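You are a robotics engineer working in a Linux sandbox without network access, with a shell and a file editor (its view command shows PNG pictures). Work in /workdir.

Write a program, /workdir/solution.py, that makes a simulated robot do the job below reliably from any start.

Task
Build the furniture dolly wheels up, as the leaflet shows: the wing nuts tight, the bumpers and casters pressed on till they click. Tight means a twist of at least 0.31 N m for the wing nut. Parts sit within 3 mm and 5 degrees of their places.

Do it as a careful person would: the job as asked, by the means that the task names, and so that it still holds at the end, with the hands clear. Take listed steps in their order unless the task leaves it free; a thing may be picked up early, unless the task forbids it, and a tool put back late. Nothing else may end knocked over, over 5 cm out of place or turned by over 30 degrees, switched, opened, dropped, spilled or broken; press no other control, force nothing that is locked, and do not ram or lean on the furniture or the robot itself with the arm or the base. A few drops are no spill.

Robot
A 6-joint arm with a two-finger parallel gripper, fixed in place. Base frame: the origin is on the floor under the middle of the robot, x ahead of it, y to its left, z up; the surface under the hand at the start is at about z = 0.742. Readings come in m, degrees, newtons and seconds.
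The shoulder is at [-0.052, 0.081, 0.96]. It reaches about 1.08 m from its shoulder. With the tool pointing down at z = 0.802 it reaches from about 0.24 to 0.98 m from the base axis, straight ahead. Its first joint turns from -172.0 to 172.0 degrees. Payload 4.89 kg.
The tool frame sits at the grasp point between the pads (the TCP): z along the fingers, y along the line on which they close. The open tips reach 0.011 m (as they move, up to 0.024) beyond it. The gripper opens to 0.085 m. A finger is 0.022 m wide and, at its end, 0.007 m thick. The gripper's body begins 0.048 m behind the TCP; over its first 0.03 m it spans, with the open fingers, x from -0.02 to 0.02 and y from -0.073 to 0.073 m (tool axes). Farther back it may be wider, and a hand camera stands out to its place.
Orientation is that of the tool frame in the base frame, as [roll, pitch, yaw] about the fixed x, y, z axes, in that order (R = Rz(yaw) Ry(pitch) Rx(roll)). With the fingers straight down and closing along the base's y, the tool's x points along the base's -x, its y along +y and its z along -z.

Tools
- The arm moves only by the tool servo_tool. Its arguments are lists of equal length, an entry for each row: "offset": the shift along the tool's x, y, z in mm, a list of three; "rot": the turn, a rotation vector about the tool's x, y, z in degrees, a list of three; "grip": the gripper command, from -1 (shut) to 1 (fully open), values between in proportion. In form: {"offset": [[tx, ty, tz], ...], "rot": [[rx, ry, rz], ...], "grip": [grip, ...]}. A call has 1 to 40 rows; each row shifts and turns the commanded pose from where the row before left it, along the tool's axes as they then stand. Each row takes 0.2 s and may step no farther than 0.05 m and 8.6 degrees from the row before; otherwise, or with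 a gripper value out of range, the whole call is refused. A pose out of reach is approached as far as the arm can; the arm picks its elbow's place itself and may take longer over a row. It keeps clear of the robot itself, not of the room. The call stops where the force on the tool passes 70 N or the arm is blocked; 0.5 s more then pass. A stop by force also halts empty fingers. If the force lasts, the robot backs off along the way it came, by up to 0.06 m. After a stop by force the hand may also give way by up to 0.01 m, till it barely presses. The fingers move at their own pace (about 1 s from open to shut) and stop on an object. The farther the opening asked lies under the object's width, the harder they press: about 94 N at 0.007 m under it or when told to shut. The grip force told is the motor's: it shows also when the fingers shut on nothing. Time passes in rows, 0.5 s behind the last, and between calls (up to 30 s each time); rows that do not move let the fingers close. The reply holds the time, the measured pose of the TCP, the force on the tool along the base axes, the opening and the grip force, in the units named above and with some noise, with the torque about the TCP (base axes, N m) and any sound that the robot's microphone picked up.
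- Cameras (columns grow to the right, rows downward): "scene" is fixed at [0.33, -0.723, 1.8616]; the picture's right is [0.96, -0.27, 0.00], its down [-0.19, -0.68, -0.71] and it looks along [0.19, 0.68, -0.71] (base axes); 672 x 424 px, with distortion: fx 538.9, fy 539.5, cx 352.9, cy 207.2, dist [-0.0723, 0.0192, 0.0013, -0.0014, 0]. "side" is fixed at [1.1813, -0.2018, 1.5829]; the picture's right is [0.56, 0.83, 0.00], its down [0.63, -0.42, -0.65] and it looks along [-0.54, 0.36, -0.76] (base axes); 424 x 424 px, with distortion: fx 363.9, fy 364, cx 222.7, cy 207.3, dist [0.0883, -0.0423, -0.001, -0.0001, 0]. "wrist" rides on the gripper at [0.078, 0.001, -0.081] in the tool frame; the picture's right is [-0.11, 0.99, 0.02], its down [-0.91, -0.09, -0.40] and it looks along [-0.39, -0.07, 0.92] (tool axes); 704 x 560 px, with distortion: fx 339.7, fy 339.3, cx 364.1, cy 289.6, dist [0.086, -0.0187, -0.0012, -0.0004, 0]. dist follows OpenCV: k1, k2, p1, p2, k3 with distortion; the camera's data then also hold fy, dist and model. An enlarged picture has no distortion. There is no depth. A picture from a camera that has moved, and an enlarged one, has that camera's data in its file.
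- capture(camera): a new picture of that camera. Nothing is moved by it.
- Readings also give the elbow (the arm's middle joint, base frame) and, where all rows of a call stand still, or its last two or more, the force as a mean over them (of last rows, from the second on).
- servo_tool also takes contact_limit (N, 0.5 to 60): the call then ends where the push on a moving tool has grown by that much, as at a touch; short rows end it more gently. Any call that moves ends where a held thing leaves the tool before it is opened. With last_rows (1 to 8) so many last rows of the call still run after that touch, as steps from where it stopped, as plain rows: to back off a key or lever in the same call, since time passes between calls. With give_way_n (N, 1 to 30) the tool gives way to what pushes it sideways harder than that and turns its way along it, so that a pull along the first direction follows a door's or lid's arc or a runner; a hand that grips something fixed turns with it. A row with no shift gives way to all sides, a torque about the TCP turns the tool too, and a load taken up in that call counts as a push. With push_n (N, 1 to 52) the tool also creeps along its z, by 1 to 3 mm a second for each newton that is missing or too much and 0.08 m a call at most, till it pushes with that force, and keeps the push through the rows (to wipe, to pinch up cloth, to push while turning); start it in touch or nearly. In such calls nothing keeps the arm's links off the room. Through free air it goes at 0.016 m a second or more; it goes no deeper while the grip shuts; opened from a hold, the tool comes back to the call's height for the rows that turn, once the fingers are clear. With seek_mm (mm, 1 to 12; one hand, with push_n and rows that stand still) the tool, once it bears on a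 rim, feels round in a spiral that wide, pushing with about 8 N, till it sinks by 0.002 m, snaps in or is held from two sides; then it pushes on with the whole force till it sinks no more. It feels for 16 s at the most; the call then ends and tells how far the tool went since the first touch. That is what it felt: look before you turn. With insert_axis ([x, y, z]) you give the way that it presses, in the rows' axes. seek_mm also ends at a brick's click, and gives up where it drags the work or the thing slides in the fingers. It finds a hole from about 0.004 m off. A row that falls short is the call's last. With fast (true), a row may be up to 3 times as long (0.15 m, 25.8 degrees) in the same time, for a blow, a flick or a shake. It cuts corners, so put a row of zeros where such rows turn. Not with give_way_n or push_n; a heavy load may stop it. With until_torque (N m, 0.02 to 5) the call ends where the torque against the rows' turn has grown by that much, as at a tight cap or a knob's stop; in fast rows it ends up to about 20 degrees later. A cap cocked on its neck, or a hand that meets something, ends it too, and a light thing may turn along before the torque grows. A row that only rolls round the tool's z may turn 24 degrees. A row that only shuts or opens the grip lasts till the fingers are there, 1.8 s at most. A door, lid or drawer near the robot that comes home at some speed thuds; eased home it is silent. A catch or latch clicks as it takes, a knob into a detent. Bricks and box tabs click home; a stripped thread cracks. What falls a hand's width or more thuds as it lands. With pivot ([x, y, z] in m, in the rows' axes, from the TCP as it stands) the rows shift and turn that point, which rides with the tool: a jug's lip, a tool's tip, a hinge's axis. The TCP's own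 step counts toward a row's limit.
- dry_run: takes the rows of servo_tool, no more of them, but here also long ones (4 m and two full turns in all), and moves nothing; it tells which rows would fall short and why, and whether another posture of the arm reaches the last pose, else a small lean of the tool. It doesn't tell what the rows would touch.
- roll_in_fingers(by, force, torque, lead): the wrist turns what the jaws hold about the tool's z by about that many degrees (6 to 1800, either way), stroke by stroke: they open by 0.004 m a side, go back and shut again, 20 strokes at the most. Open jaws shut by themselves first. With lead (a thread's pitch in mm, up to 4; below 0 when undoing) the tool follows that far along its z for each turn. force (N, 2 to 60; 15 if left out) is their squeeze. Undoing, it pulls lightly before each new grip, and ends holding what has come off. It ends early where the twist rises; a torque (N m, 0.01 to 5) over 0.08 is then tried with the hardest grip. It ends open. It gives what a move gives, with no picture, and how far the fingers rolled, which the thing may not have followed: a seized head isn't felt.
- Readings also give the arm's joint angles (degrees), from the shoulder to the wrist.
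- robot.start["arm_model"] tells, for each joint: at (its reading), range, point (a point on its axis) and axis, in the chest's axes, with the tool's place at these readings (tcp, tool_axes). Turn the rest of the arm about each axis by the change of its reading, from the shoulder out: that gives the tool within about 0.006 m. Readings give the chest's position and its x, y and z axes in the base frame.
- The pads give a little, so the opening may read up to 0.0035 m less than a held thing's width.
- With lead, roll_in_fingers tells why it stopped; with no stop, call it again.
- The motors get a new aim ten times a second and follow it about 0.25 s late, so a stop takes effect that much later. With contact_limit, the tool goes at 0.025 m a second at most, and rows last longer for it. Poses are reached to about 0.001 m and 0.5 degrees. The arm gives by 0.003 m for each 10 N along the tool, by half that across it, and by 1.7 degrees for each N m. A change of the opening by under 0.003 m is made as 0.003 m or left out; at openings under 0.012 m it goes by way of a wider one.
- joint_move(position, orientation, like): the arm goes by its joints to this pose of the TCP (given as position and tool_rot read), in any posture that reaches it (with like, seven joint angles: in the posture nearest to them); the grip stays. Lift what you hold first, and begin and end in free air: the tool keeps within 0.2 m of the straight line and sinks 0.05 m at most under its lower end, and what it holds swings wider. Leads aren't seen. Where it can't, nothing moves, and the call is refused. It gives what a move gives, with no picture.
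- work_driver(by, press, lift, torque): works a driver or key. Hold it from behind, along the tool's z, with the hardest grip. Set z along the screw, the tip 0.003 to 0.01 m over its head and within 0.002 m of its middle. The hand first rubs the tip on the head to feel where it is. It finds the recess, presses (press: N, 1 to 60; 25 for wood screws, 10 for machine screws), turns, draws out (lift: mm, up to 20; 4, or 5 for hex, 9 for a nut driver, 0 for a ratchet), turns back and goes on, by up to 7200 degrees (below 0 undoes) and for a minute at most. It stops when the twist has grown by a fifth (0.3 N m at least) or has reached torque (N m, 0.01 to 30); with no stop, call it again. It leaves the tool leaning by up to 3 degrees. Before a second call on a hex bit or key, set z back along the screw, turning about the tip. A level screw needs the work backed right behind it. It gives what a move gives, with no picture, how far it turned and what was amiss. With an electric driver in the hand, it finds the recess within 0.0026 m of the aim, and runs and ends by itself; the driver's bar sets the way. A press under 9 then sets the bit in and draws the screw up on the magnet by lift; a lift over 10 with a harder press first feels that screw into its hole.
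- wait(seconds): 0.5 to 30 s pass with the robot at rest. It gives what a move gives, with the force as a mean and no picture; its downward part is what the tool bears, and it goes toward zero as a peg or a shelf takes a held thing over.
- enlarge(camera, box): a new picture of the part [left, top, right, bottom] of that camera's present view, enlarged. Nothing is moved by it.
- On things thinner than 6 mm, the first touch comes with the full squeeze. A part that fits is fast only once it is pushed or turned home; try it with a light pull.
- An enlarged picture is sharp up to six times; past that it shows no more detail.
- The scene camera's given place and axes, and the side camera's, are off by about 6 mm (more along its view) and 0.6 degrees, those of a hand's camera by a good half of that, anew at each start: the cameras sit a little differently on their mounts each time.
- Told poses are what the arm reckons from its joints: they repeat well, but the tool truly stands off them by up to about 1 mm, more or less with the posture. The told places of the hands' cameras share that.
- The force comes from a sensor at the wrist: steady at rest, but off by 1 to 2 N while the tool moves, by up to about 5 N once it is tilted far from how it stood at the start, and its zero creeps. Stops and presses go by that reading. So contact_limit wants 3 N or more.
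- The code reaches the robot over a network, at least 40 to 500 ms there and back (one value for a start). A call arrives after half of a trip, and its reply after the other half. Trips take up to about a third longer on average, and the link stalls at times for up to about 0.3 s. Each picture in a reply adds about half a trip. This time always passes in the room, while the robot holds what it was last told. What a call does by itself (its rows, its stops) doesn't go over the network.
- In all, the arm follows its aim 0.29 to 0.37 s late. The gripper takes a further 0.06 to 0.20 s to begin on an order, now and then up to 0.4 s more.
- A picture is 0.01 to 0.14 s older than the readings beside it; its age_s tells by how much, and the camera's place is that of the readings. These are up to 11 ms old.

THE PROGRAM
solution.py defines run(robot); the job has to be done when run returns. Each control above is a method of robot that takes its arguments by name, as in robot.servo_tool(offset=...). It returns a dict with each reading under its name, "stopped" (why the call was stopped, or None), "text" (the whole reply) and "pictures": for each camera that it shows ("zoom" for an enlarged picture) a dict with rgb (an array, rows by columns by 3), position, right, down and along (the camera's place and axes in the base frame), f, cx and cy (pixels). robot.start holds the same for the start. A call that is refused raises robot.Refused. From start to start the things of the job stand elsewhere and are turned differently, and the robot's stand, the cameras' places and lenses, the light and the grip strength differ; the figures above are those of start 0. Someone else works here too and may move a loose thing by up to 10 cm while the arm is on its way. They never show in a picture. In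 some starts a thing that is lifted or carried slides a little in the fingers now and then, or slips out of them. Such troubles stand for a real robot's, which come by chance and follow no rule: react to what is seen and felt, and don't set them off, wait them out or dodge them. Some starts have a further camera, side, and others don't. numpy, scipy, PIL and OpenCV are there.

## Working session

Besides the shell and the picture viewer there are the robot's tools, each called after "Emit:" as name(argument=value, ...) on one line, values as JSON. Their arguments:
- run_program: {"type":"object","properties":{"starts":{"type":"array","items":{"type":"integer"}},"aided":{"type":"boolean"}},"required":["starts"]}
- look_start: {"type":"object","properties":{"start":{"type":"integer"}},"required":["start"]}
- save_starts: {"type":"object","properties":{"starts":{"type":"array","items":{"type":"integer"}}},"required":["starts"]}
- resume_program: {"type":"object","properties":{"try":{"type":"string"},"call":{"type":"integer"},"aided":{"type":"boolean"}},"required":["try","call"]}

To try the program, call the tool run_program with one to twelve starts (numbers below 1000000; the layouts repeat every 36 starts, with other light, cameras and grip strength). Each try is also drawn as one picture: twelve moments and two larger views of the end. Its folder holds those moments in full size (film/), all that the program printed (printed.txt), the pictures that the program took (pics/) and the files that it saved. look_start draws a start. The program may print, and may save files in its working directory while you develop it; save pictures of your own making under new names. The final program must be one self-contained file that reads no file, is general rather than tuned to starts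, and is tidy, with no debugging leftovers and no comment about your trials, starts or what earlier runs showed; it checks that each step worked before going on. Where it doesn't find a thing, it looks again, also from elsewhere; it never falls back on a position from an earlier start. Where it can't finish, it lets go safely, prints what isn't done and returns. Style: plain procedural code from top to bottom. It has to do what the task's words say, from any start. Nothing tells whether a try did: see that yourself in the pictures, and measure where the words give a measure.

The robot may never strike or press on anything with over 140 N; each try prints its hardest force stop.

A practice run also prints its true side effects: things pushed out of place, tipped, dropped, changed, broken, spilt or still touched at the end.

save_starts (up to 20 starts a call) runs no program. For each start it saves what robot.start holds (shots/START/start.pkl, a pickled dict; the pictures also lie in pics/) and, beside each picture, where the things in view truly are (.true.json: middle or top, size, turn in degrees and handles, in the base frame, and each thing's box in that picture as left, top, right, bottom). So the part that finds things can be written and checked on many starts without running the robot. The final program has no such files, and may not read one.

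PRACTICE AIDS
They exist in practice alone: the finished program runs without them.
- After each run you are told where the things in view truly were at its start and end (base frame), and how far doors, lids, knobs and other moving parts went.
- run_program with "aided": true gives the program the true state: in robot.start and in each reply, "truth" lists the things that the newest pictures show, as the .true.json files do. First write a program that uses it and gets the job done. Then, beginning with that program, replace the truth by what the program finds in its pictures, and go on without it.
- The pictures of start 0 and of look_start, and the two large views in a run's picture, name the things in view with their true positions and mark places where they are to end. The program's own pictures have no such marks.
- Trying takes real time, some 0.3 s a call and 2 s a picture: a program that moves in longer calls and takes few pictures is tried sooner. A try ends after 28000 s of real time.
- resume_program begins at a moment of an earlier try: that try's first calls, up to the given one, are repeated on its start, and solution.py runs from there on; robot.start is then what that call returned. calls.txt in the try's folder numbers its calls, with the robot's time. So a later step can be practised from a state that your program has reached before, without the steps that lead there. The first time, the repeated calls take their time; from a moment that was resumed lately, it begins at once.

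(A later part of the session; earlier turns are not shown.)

View /workdir/runs/055_start33/film.png

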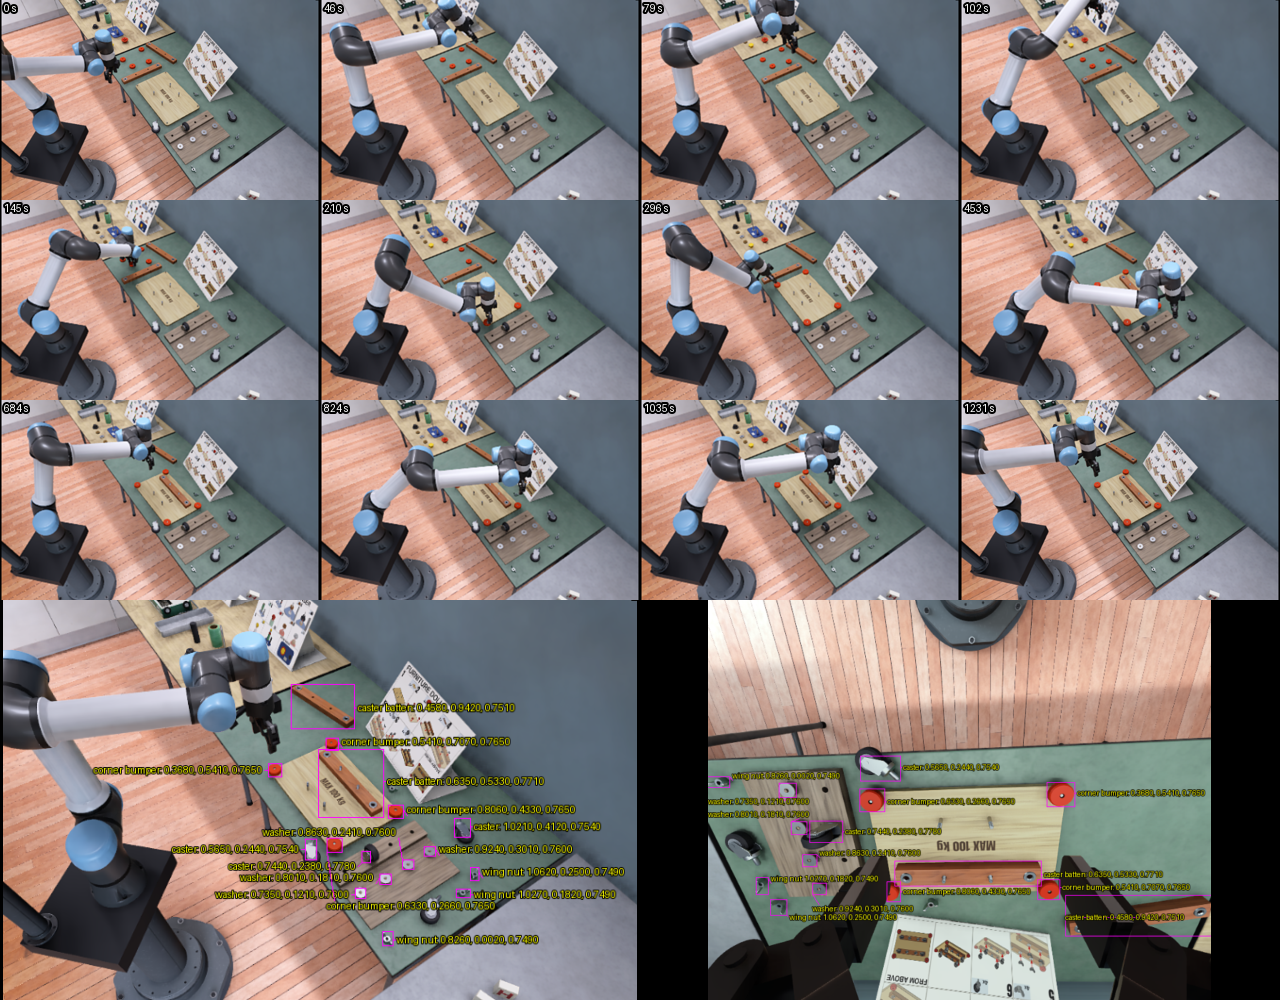

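View /workdir/runs/055_start31/film.png

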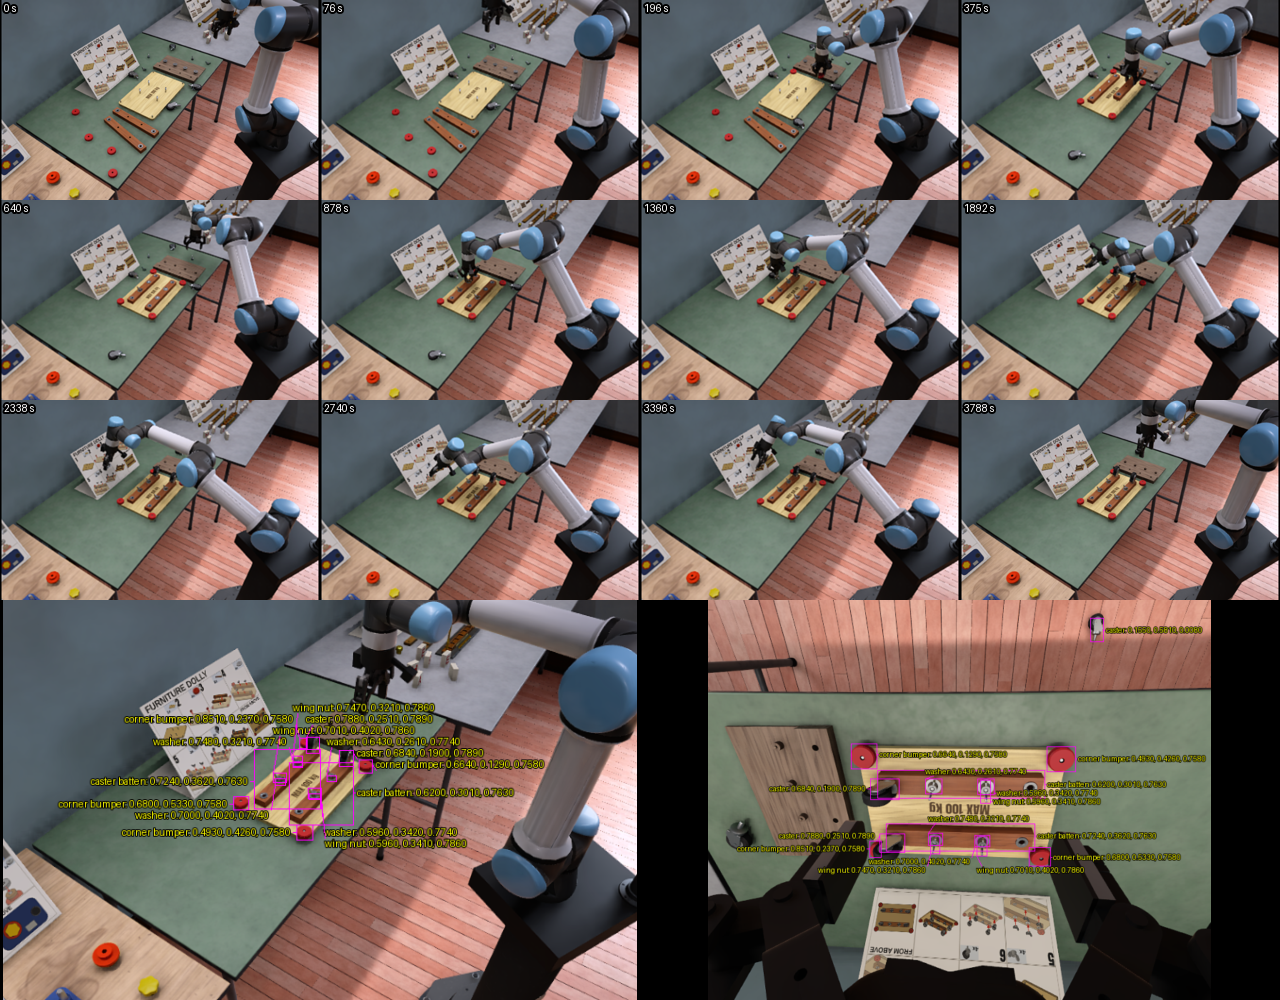

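```bash
cd /workdir && cat src/a_head.py src/d_arm.py src/g_plan.py
```

```text
"""Builds the furniture dolly wheels up: bumpers, battens, washers, wing nuts, casters.

Lengths are in mm, angles in degrees, poses are 4 x 4 matrices in the base frame.
Everything is located by fitting edge models of the parts to pictures of the hand camera.
"""
import itertools

import cv2
import numpy as np
from numpy.linalg import inv, norm
from scipy.spatial import KDTree
from scipy.spatial.transform import Rotation

UP = np.array([0.0, 0.0, 1.0])
TABLE_ABOUT = 742.0   # the height that the task names; the true one is measured
TIGHT = 0.31          # N m; the nuts get well over this
SURE, FAIR, LIKELY = 0.78, 0.72, 0.52     # shares of a shape's edges that a picture has to bear out
WHITE = 243           # a pixel with all colours over this is washed out
arm = {}      # the robot and its latest readings
world = {}    # what has been found on the table
shapes = {}   # edge models at the size of this kit


class Setback(Exception):
    """A step did not go as planned."""


MISHAPS = (Setback, ValueError, cv2.error)    # the last two come from a fit that breaks down on a poor picture


# ---------------------------------------------------------------- geometry

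def shift(x, y, z):
    T = np.eye(4)
    T[:3, 3] = x, y, z
    return T


def turn(vector):
    T = np.eye(4)
    T[:3, :3] = cv2.Rodrigues(np.radians(np.array(vector, float)))[0]
    return T


def rx(angle):
    return turn([angle, 0, 0])


def ry(angle):
    return turn([0, angle, 0])


def rz(angle):
    return turn([0, 0, angle])


def at(T):
    return T[:3, 3]


def apply(T, points):
    return np.asarray(points, float) @ T[:3, :3].T + T[:3, 3]


def placed(T, position):
    """T with its origin at position."""
    return shift(*(position - at(T))) @ T


def raised(T, height):
    return shift(0, 0, height) @ T


def turned(T, vector, pivot):
    """T turned by a rotation vector about a point."""
    return shift(*pivot) @ turn(vector) @ shift(*-np.asarray(pivot)) @ T


def rotvec(T):
    return Rotation.from_matrix(T[:3, :3]).as_rotvec(degrees=True)


def unit(v):
    return v / (norm(v, axis=-1, keepdims=True) + 1e-12)


def bearing(v):
    return np.degrees(np.arctan2(v[1], v[0]))


def wrap(angle, period=360):
    return (angle + period / 2) % period - period / 2


def between(a, b):
    return np.degrees(np.arccos(np.clip(unit(a) @ unit(b), -1, 1)))


def apart(a, b):
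    """Level distance of two points."""
    return norm((np.asarray(a)[..., :2] - np.asarray(b)[..., :2]), axis=-1)


# ---------------------------------------------------------------- the arm

HAND_DOWN = np.diag([-1.0, 1.0, -1.0, 1.0])
OPEN = 85.0
HOVER = 70.0    # the hand looks at a part from this far behind its grip
WRIST = 68.0    # radius of the wrist's housings


def hand(position, heading, tilt=0.0):
    """Tool pose whose camera looks along heading, the fingers swung that way by tilt from straight down."""
    return shift(*position) @ rz(heading) @ ry(-tilt) @ HAND_DOWN


def read_arm_model(start):
    """Link lengths, from the axes of the joints."""
    model = start["arm_model"]
    point, axis = np.array(model["point"]) * 1000, np.array(model["axis"])

    def link(a, b):
        return norm(np.cross(point[b] - point[a], axis[1]))

    wrist = point[5] + axis[1] * ((point[6] - point[5]) @ axis[1])
    wrist = wrist + axis[5] * ((point[6] - wrist) @ axis[5])
    arm.update(base=np.array(start["chest position"]) * 1000 + [point[0][0], point[0][1], point[1][2]],
               upper=link(1, 3), fore=link(3, 4), aside=(wrist - point[0]) @ axis[1],
               neck=norm(np.cross(wrist - point[4], axis[1])), hand=norm(np.array(model["tcp"]) * 1000 - wrist))


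def posture(T):
    """Base turn and the three wrist angles for a tool pose, and the forearm's end (out, up) from the shoulder."""
    z = T[:3, 2]
    wrist = at(T) - arm["hand"] * z - arm["base"]
    swing = np.arctan2(wrist[1], wrist[0]) - np.arcsin(min(1, arm["aside"] / norm(wrist[:2])))
    out, left = np.array([np.cos(swing), np.sin(swing), 0]), np.array([-np.sin(swing), np.cos(swing), 0])
    back = unit(z[2] * out - (z @ out) * UP)
    end = wrist + arm["neck"] * back
    pitch, roll = np.arctan2(-back[2], -back @ out), np.arctan2(-back @ T[:3, 1], back @ T[:3, 0])
    return np.degrees([swing, pitch, np.arcsin(z @ left), roll]), np.array([end @ out, end[2]])


def in_reach(T, spare=8):
    (_, pitch, side, roll), end = posture(T)
    return bool(abs(roll) < 172 and abs(side) < 72 and abs(pitch) < 100 and end[0] > 130
                and norm(end) < arm["upper"] + arm["fore"] - spare)


def path(A, B, step=45.0, twist=7.5):
    """Poses from A to B on a straight line; the wrist angles blend, so none runs past its end."""
    first, last = posture(A)[0], posture(B)[0]
    count = max(1, int(np.ceil(norm(at(B) - at(A)) / step)))
    while True:
        poses = [A]
        for share in np.arange(1, count + 1) / count:
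            swing, pitch, side, roll = first + share * (last - first)
            poses.append(shift(*(at(A) + share * (at(B) - at(A)))) @ rz(swing) @ ry(-pitch) @ rx(side) @ rz(-roll)
                         @ HAND_DOWN)
        widest = max(norm(rotvec(inv(a) @ b)) for a, b in zip(poses, poses[1:]))
        if widest <= twist:
            return poses[1:]
        count = max(count + 1, int(count * widest / twist))


def note(reply):
    T = shift(*np.array(reply["position"]) * 1000)
    T[:3, :3] = Rotation.from_euler("xyz", reply["tool_rot"], degrees=True).as_matrix()
    arm.update(T=T, gap=reply["finger_gap"] * 1000, squeeze=reply["gripper_force"],
               force=np.array(reply.get("mean force", reply["force"])), twist=reply["wrist_torque"][2])
    arm["clicked"] |= any(line.startswith("heard") and ("snap" in line or "click" in line)
                          for line in reply["text"].splitlines())
    arm["clock"] = reply["clock"]  #D
    return reply


def follow_aim(travel, stopped):
    """Rows add to the commanded pose, which the readings only scatter round: keep a running estimate of it."""
    off, twist = at(arm["T"]) - at(arm["aim"]), rotvec(arm["T"] @ inv(arm["aim"]))
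    if stopped or norm(off) > 2.5 or norm(twist) > 1.2:
        arm.update(aim=arm["T"], doubt=np.ones(2))
        return
    doubt = arm["doubt"] + [0.05 + arm["doubt"][1] * (travel / 150) ** 2, 0.02]
    arm["doubt"] = gain = doubt / (doubt + 1)
    arm["aim"] = shift(*gain[0] * off) @ turned(arm["aim"], gain[1] * twist, at(arm["aim"]))


def slipped():
    """Notes that the hand has lost its load, and where."""
    held, arm["held"] = arm["held"], None
    world["lost"] = held["kind"], at(arm["T"] @ held["grip"])
    return Setback("the %s slipped out of the fingers" % held["kind"])


def send(poses, openings=None, loaded=False, **options):
    """Runs the tool through poses, a row each. A loaded tool is held off its commanded pose by what it bears on."""
    openings = openings or [arm["opening"]] * len(poses)
    for k in range(0, len(poses), 40):
        chain = [arm["aim"]] + poses[k:k + 40]
        steps = [inv(a) @ b for a, b in zip(chain, chain[1:])]
        reply = note(arm["robot"].servo_tool(
            offset=[at(s).round(3).tolist() for s in steps], rot=[rotvec(s).round(4).tolist() for s in steps],
            grip=[float(np.clip(2 * o / OPEN - 1, -1, 1)) for o in openings[k:k + 40]], **options))
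        arm.update(aim=chain[-1], opening=openings[k:k + 40][-1])
        extra = [l[:110] for l in reply["text"].split("\n") if not l.startswith(("clock", "position", "tool_rot", "force", "wrist_torque", "finger_gap", "gripper_force", "joint angles", "elbow", "joints allow", "chest", "mean force", "stops so far")) and "as was asked" not in l]  #D
        if extra: log("  !", extra, at(arm["T"]), arm["force"])  #D
        if reply["stopped"] or not loaded:
            follow_aim(norm(at(chain[-1]) - at(chain[0])), reply["stopped"])
        if arm["held"] and (arm["gap"] < arm["held"]["least"] or "left the tool" in (reply["stopped"] or "")):
            raise slipped()
        if (reply["stopped"] or "out of reach" in reply["text"]) and not (options or loaded):
            raise Setback("the arm was stopped on its way")
        if reply["stopped"]:
            break
    return reply


def go(*targets, step=45.0, rest=1, **options):
    poses = [arm["aim"]]
    for T in targets:
        poses += path(poses[-1], T, step) + [T] * rest
    return send(poses[1:], **options)


def feel(T, force=6.0, step=2.5):
    """Creeps to T; tells whether it touched something on the way."""
    return bool(go(T, step=step, contact_limit=force)["stopped"])


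def set_fingers(opening, **options):
    return send([arm["aim"]], [min(opening, OPEN)], **options)


def told_pose(picture):
    T = shift(*np.array(picture["position"]) * 1000)
    T[:3, :3] = Rotation.from_matrix(np.c_[picture["right"], picture["down"], picture["along"]]).as_matrix()
    return T


def sight(tool, picture=None):
    """The view that the hand camera has from this tool pose; without a picture it only tells what would show."""
    lens, screens = picture or arm["lens"], [(finger_planes(arm["gap"]), tool)]
    if arm["held"]:
        screens.append((shapes[arm["held"]["kind"]]["planes"], tool @ arm["held"]["grip"]))
    return dict(rgb=lens["rgb"], size=np.array(lens["rgb"].shape[1::-1]), f=lens["f"], blurs={}, screens=screens,
                centre=np.array([lens["cx"], lens["cy"]]) - 0.5, told=tool @ arm["mount"], tool=tool)


def look(points=None, margin=0.0):
    """A view from the hand camera: all of it, or enlarged round the points with a margin in mm."""
    whole = sight(arm["T"])
    size = whole["size"]
    low, high = np.zeros(2), size
    if points is not None:
        points = np.atleast_2d(points)
        uv = pixels(whole, points)
        pad = whole["f"] * margin / np.maximum(apply(inv(eye_of(whole)), points)[:, 2:], 20)
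        low, high = np.clip((uv - pad).min(0), 0, size), np.clip((uv + pad).max(0), 0, size)
        half = size / 2 * np.clip(((high - low) / size).max(), 1 / 6, 1)
        middle = np.clip((low + high) / 2, half, size - half)
        low, high = middle - half, middle + half
    picture = arm["robot"].enlarge(camera="wrist", box=[int(round(v)) for v in (*low, *high)])["pictures"]["zoom"]
    return sight(told_pose(picture) @ inv(arm["mount"]), picture)


def wake(robot):
    for store in (arm, world, shapes):
        store.clear()
    arm.update(robot=robot, eye_fix=np.eye(4), doubt=np.ones(2), held=None, clicked=False, dazzled=False)
    world.update({"loose": [], "built": [], "tried": [], "empty": [], "rack score": LIKELY, "tight": False})
    note(robot.start)
    read_arm_model(robot.start)
    lens = robot.start["pictures"].get("wrist") or robot.capture(camera="wrist")["pictures"]["wrist"]
    arm.update(aim=arm["T"], opening=OPEN, lens=lens, mount=inv(arm["T"]) @ told_pose(lens))


# ---------------------------------------------------------------- keeping clear of things

def obstacles(skip=None):
    """Points all over everything known, but for one loose part."""
    return np.vstack([cloud(name, T) for name, T in things(skip)])


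def hand_boxes(opening):
    """The hand, with its camera and some room to spare behind the fingers, as boxes in the tool frame."""
    x, y, z = at(arm["mount"])
    return finger_boxes(opening) + [(-22, 22, -45, 45, -80, -46), (-44, 44, -46, 46, -305, -75),
                                    (30, x + 34, y - 22, y + 22, -155, z + 8), (-70, -30, -26, 26, -145, -78)]


def clearance(T, opening, others, load=False, floor=0.0):
    """How far hand and wrist (and their load, if asked) stay from the other things and from a floor over the table."""
    if not in_reach(T):
        return -99.0
    boxes, held = np.array(hand_boxes(opening), float), load and arm["held"]
    low, high = boxes[:, 0::2], boxes[:, 1::2]
    (swing, _, _, _), (out, up) = posture(T)
    joints = apply(shift(*arm["base"]) @ rz(swing), [(out, share * arm["aside"], up) for share in (0, 0.5, 1)])
    carried = cloud(held["kind"], T @ held["grip"]) if held else joints
    bottom = np.minimum(low * T[2, :3], high * T[2, :3]).sum(1).min() + T[2, 3]
    lowest = min(joints[0, 2] - WRIST, carried[:, 2].min(), bottom)
    least = min(40.0, lowest - world["level"] - floor)
    points = others[others[:, 2] > lowest - least]
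    tall = points[points[:, 2] > joints[0, 2] - WRIST - 40]
    least = min(least, norm(tall[:, None] - joints, axis=2).min(initial=999) - WRIST)
    local = apply(inv(T), points)
    local = local[((local > low.min(0) - least) & (local < high.max(0) + least)).all(1), None]
    least = min(least, norm(np.maximum(np.maximum(low - local, local - high), 0), axis=2).min(initial=999))
    if held:
        near = points[((points > carried.min(0) - least) & (points < carried.max(0) + least)).all(1)]
        gaps = shapes[held["kind"]]["tree"].query(apply(inv(T @ held["grip"]), near))[0]
        least = min(least, gaps.min(initial=999) - 2)
    return least


def drawn_in(T, distance):
    """T brought toward the robot by a distance, and further if it is out of reach."""
    inward = -unit((at(T) - arm["base"]) * [1, 1, 0])
    poses = [shift(*(distance + more) * inward) @ T for more in range(0, 300, 5)]
    return next((P for P in poses if in_reach(P)), poses[0])


def route(A, B, others):
    """The lowest way from A to B that clears the things, as a list of stops; or None.

    Between its ends it stays higher than loose parts reach, as they may have been moved.
    """
    here, there = (clearance(end, arm["gap"], others, True) for end in (A, B))
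    ends = (A, min(0.7 * here, here - 2)), (B, max(0.7 * there, 0))

    def free(T, wanted):
        close = [room for end, room in ends if apart(at(T), at(end)) < 15 and norm((T - end)[:3, :3]) < 0.1]
        floor = 0 if min(apart(at(T), at(A)), apart(at(T), at(B))) < 40 else 28
        return clearance(T, arm["gap"], others, True, floor) > min([wanted] + close)

    ways = sorted(itertools.product((0, 120), (0, 120), (-np.inf, 0, 25, 55, 90, 140, 220, 320)),
                  key=lambda way: sum(way[:2]) + max(way[2], -1))
    for wanted, (inward, then, rise) in itertools.product((14, 5), ways):
        height = min(max(A[2, 3], B[2, 3]) + rise, max(A[2, 3], B[2, 3], world["level"] + 400))
        first, last = (raised(T, max(0, height - T[2, 3])) for T in (A, B))
        stops = [drawn_in(first, 0), drawn_in(first, inward), drawn_in(last, then), drawn_in(last, 0), B]
        stops = [T for before, T in zip([A] + stops, stops) if norm(T - before) > 1e-6] or [B]
        if all(free(T, wanted) for before, stop in zip([A] + stops, stops) for T in path(before, stop, 15, 5)):
            return stops
    return None


def travel(T):
    stops = route(arm["aim"], T, obstacles())
    if stops is None:
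        log("no route", clearance(arm["aim"], arm["gap"], obstacles(), True), clearance(T, arm["gap"], obstacles(), True))  #D
        raise Setback("the hand has no free way")
    go(*stops)


def backed(T, distance):
    return T @ shift(0, 0, -distance)


def elbow_room(T, opening, others):
    """The room round the fingers at T and on the way there; they may come close to what lies under them."""
    here = clearance(T, opening, others)
    if here < 0.3 or not in_reach(raised(T, 30)):
        return -1.0
    approach = raised(T, 5), raised(T, 25), backed(T, 30), backed(T, HOVER)
    return min([here + 4] + [clearance(P, opening, others) for P in approach])


def awkwardness(T):
    """A cost that grows as the hand leans and as its camera is turned away from the robot's side."""
    (_, pitch, side, roll), _ = posture(T)
    return between(T[:3, 2], -UP) / 10 + (roll / 110) ** 2 + (side / 45) ** 4


# ---------------------------------------------------------------- choosing a grip

def pinch(point, heading, tilt, width, past):
    """A grip whose fingertips reach past a point."""
    return backed(hand(point, heading, tilt), tip_depth(width) - past)


def low_pinch(point, heading, tilt, width):
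    """A grip on an upright line through point; the pads' lowest corner comes down to that point's height."""
    side, corner = np.copysign(1, tilt), min(11.0, 1.5 / np.tan(np.radians(abs(tilt)) + 1e-6))
    foot = apply(shift(*point) @ rz(heading), [-side * corner, 0, 0])
    return hand(foot, heading, tilt) @ shift(-11 * side, 0, -tip_depth(width))


def lies_flat(part):
    """Whether a washer lies on a top, with no room for the fingertips under its rim."""
    return part["kind"] == "washer" and part["T"][2, 3] - ground(at(part["T"])) < 4


def grips(part):
    """The ways to take a part: (tool pose in the part's frame, width, cost, whether it can be fitted so)."""
    kind, s, product = part["kind"], world["scale"], itertools.product
    around, tilts = range(0, 360, 15), (0, 12, -12, 24, -24, 36, 44)
    if kind == "bumper":
        return [(low_pinch([0, 0, 3], heading, tilt, 44 * s), 44 * s, 0, True)
                for heading, tilt in product(around, tilts)]
    if kind == "batten":
        sides = ((0, 40 * s), (90, 24 * s), (180, 40 * s), (-90, 24 * s))
        return [(turned(low_pinch([x, 0, 5], heading, tilt, width), [roll, 0, 0], 12 * s * UP),
                 width, abs(x) / 15, roll == 0)
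                for (roll, width), x, heading, tilt in product(sides, (0, 25, -25, 60, -60), (0, 180), tilts)]
    if lies_flat(part):    # only the pads' corners catch its rim; after a miss they take it at a new place
        return [(low_pinch([0, 0, 0.6], heading, tilt, 30 * s), 30 * s,
                 (36 - abs(tilt)) ** 2 / 50 + abs(wrap(heading - 17 * len(world["tried"]), 45)) / 2, True)
                for heading, tilt in product(range(0, 360, 5), (36, -33, 22, -22, 12))]
    if kind == "washer":
        return [(pinch([0, 0, 0], heading, tilt, 30 * s, 4), 30 * s, 0, True)
                for heading, tilt in product(around, tilts)]
    if kind == "nut":
        by_hub = [(low_pinch([0, 0, 2.5], heading + skew, tilt, 19 * s), 19 * s, abs(skew) / 10, tilt == 0)
                  for heading, skew, tilt in product((0, 180), (0, 18, -18), tilts)]
        by_wings = [(low_pinch([0, 0, 9 * s], heading, tilt, 42 * s), 42 * s, 1, False)
                    for heading, tilt in product((90, -90), tilts)]
        return by_hub + by_wings
    by_fork = [(pinch(np.array([5, 0, 28]) * s, heading, tilt, 28 * s, 10), 28 * s, min(abs(tilt) / 5, 8), True)
               for heading, tilt in product((0, 180), range(-105, 106, 21))]
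    on_side = [rx(-90 * side) @ rz(90 * side) for side in (1, -1)]    # z: the side that lies up; x: along the stem
    slants = ((0, 18), (0, 8), (180, 12), (180, 24), (180, 36), (180, 44))
    by_disc = [(side @ rx(lean) @ pinch([0.5 + abs(lean) / 13, 0, 0], heading, tilt, 32 * s, 7 - abs(lean) / 10),
                32 * s, abs(lean) / 10, False)
               for side, lean, (heading, tilt) in product(on_side, (0, 13, -13, 26, -26), slants)]
    by_stem = [(side @ rx(lean) @ pinch([14 + 0.3 * tilt * (heading == 0), 0, 0], heading, tilt, 10 * s, 5),
                10 * s, 2, False)
               for side, lean, (heading, tilt) in product(on_side, range(-84, 85, 14), slants + ((0, 30),))]
    by_wheel = [(shift(*np.array(AXLE) * s) @ ry(skew) @ side @ pinch([0, 0, 0], heading, tilt, 50 * s, past), 50 * s,
                 abs(skew - 15) / 20 + 8 - past, heading == 0 and past == 8)
                for side, skew, heading, tilt, past in product(on_side, (-5, 10, 25, 38), (0, 180), tilts, (8, 1))]
    return by_stem + (by_fork if abs(part["T"][2, 1]) < 0.7 else by_disc + by_wheel)


def rough_grips(part):
    """Level pinches across whatever a part offers as it lies; they only serve to move it."""
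    points, found = apply(part["T"], shapes[part["kind"]]["points"]), []
    for heading in () if lies_flat(part) else bearing(part["T"][:3, 0]) + np.arange(0, 360, 10):
        local = apply(rz(-heading), points)
        left, right = (local[side * local[:, 1] > (side * local[:, 1]).max() - 0.7].mean(0) for side in (1, -1))
        width, slant = np.ptp(local[:, 1]), between(left - right, np.array([0, 1, 0]))
        if width >= 70 or slant >= 25:
            continue
        waist = min(left[2], right[2])
        low = max(np.clip(local[:, 2].min() + 1, waist - 6, waist - 4), ground(points.mean(0)) + 0.8)
        for along, tilt in itertools.product((0, 6, -6), (0, 20, -20, 35, -35, -50)):
            point = apply(rz(heading), [(left[0] + right[0]) / 2 + along, (left[1] + right[1]) / 2, low])
            grip = inv(part["T"]) @ low_pinch(point, heading, tilt, width)
            found.append((grip, width, 3 + slant / 5 + abs(along) / 2, False))
    return found


def table_room(point):
    """How far a point lies inside the part of the table on which things were seen to stand."""
    return cv2.pointPolygonTest(world["table"], tuple(point[:2]), True)


def free_spots(part):
    """Rest poses for a part on bare bits of the table that the hand reaches with ease."""
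    kind, others, spots = part["kind"], KDTree(obstacles(part)[:, :2]), []
    poses = rest_poses(kind, np.zeros(3), range(0, 360, 20))
    outlines = np.array([cloud(kind, T)[::15, :2] for T in poses])
    for place in apply(world["bench"], np.mgrid[-600:601:30, -240:241:30, 0:1].reshape(3, -1).T):
        inside = table_room(place) - 0.7 * shapes[kind]["radius"]
        if 450 < apart(place, arm["base"]) < 850 and inside > 10 and others.query(place[:2])[0] > 30:
            rooms = others.query(outlines + place[:2])[0].min(1)
            cost = apart(place, at(part["T"])) - 15 * np.minimum(rooms, 45).mean() - 2 * min(inside, 60)
            spots.append((cost, len(spots), [shift(*place) @ T for T, room in zip(poses, rooms) if room > 8]))
    return [T for _, _, choice in sorted(spot for spot in spots if spot[2])[:7:3] for T in choice]


def tipped(kind, spots, grip):
    """(pose, cost) just over the spots, tipped where a hand in this grip would lean too far.

    A part that is tipped a little topples back; one that is tipped far has at least been turned part of the way.
    """
    options = []
    for T in spots:
        fingers = (T @ grip)[:3, 2]
        axis = unit(np.cross(fingers, -UP) + 1e-4 * T[:3, 0])
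        if kind == "batten":
            axis = T[:3, 0] * np.sign(axis @ T[:3, 0])
        for excess in {max(0, between(fingers, -UP) - limit) for limit in (75, 63, 50, 33)}:
            P = turned(T, excess * axis, centre(kind, T))
            P = raised(P, cloud(kind, T)[:, 2].min() - cloud(kind, P)[:, 2].min())
            options += [(raised(P, 2 + gap), excess / 6 + max(0, excess - 45) / 2 + gap / 2) for gap in (0, 5, 13, 22)]
    return options


def goals(kind, grip, seat):
    """Where a part may go in this grip: (pose on the deck, cost). A lying caster may be stood up in any free socket."""
    if kind == "batten":
        return [(seat @ rz(yaw), 0) for yaw in (0, 180)]
    if kind == "caster" and grip[2, 2] < -0.99:
        return [(seat, 0)]
    seats = free_seats(kind) if kind == "caster" else [seat]
    return [(T @ rz(yaw), 3 * (apart(at(T), at(seat)) > 1)) for T in seats for yaw in range(0, 360, 10)]


def best_goal(options, grip, opening, others):
    """Of the (pose, cost) options for a part held so, the one that is easiest on the hand (or None), and its cost."""
    best, least = None, np.inf
    for cost, _, T in sorted((cost + awkwardness(T @ grip), k, T) for k, (T, cost) in enumerate(options)):
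        if cost >= least:
            break
        room = elbow_room(T @ grip, opening, others)
        if room > 1.5 and cost + max(0, 6 - room) < least:
            best, least = T, cost + max(0, 6 - room)
    return best, least


def stop_short(kind, grip, width):
    """How far over its seat a part is let go: the fingers may reach below it, and a caster must not click in askew."""
    if kind == "caster":
        return 0.0 if grip[2, 2] < -0.99 else 4.0
    tips = apply(grip, [(x, y * (width / 2 + 7), tip_depth(width)) for x in (11, -11) for y in (1, -1)])
    return max(0.0, 2.0 - tips[:, 2].min())


def tried(T):
    """How often the hand has been in about this pose since it last took a part."""
    return sum(norm((T - before) * [30, 30, 30, 1]) < 12 for before in world["tried"])


def plan_move(part, seat=None):
    """How to take a part, and where to: onto the seat, or else to a spot where it can be taken better; or None."""
    kind, others, options, spots = part["kind"], obstacles(part), [], None
    faces = rest_poses(kind, np.zeros(3), [0])
    for (grip, width, cost, fits), spare in itertools.product(grips(part) + rough_grips(part), (14, 7)):
        T, fits = part["T"] @ grip, fits and seat is not None and not part["askew"]
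        if T[2, 2] < -0.55 and in_reach(T, 12):
            detour = 0 if fits else 12 + max(0, min(between((face @ grip)[:3, 2], -UP) for face in faces) - 40) / 5
            options.append((cost + awkwardness(T) + detour + 2 * (spare < 14), len(options), grip, width, fits, spare))
    best, weighed = None, 0
    for cost, _, grip, width, fits, spare in sorted(options):
        if best and (cost >= best["cost"] or weighed > 40):
            break
        room = elbow_room(part["T"] @ grip, width + spare, others)
        cost += 1.5 * max(0, 6 - room) + 10 * tried(part["T"] @ grip)
        if room < 1 or best and cost >= best["cost"]:
            continue
        if fits:
            short = stop_short(kind, grip, width)
            ends = [(raised(world["deck"] @ T, short), extra) for T, extra in goals(kind, grip, seat)]
            goal, _ = best_goal(ends, grip, width + 12, others)
            goal = None if goal is None else inv(world["deck"]) @ raised(goal, -short)
        else:
            spots, weighed = spots or free_spots(part), weighed + 1
            goal, effort = best_goal(tipped(kind, spots, grip), grip, width + 12, others)
            cost += max(0, effort - 12)
        if goal is not None and not (best and cost >= best["cost"]):
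            best = dict(cost=cost, grip=grip, width=width, opening=width + spare, seat=goal if fits else None)
            best["room"] = room  #D
    return best


def plan_drag(part):
    """How the shut fingertips, set on its top, can draw a part out of a nook into the open; or None."""
    points, others = cloud(part["kind"], part["T"]), obstacles(part)
    crown = points[points[:, 2] > points[:, 2].max() - 4]
    top = np.r_[min(crown, key=lambda point: apart(point, points.mean(0)))[:2], points[:, 2].max()]
    walls = KDTree(others[others[:, 2] > points[:, 2].min() + 2.5])

    def crowding(way, reach):
        return np.mean(np.maximum(0, reach - walls.query(points + way)[0]) ** 2)

    ways = [apply(rz(angle), [length, 0, 0]) for angle in range(0, 360, 10) for length in (20, 40, 60)]
    ways = [way for way in ways if crowding(way, 30) < 0.8 * crowding(0, 30) and table_room(top + way) > 25
            and all(crowding(share * way, 5) < 1.3 * crowding(0, 5) + 0.05 for share in np.linspace(0.1, 1, 7))]
    poses = [low_pinch(top, heading, tilt, 0) for heading in range(0, 360, 15) for tilt in (0, 15, -15, 35, -35)]
    poses = [T for T in sorted(poses, key=awkwardness) if not tried(T) and elbow_room(T, 0, others) > 1]
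    for way, T in itertools.product(sorted(ways, key=lambda way: crowding(way, 30) + norm(way) / 4)[:20], poses):
        if all(elbow_room(shift(*share * way) @ T, 0, others) > 1 for share in (1, 0.7, 0.35)):
            return dict(grip=inv(part["T"]) @ T, way=way)
    return None
```

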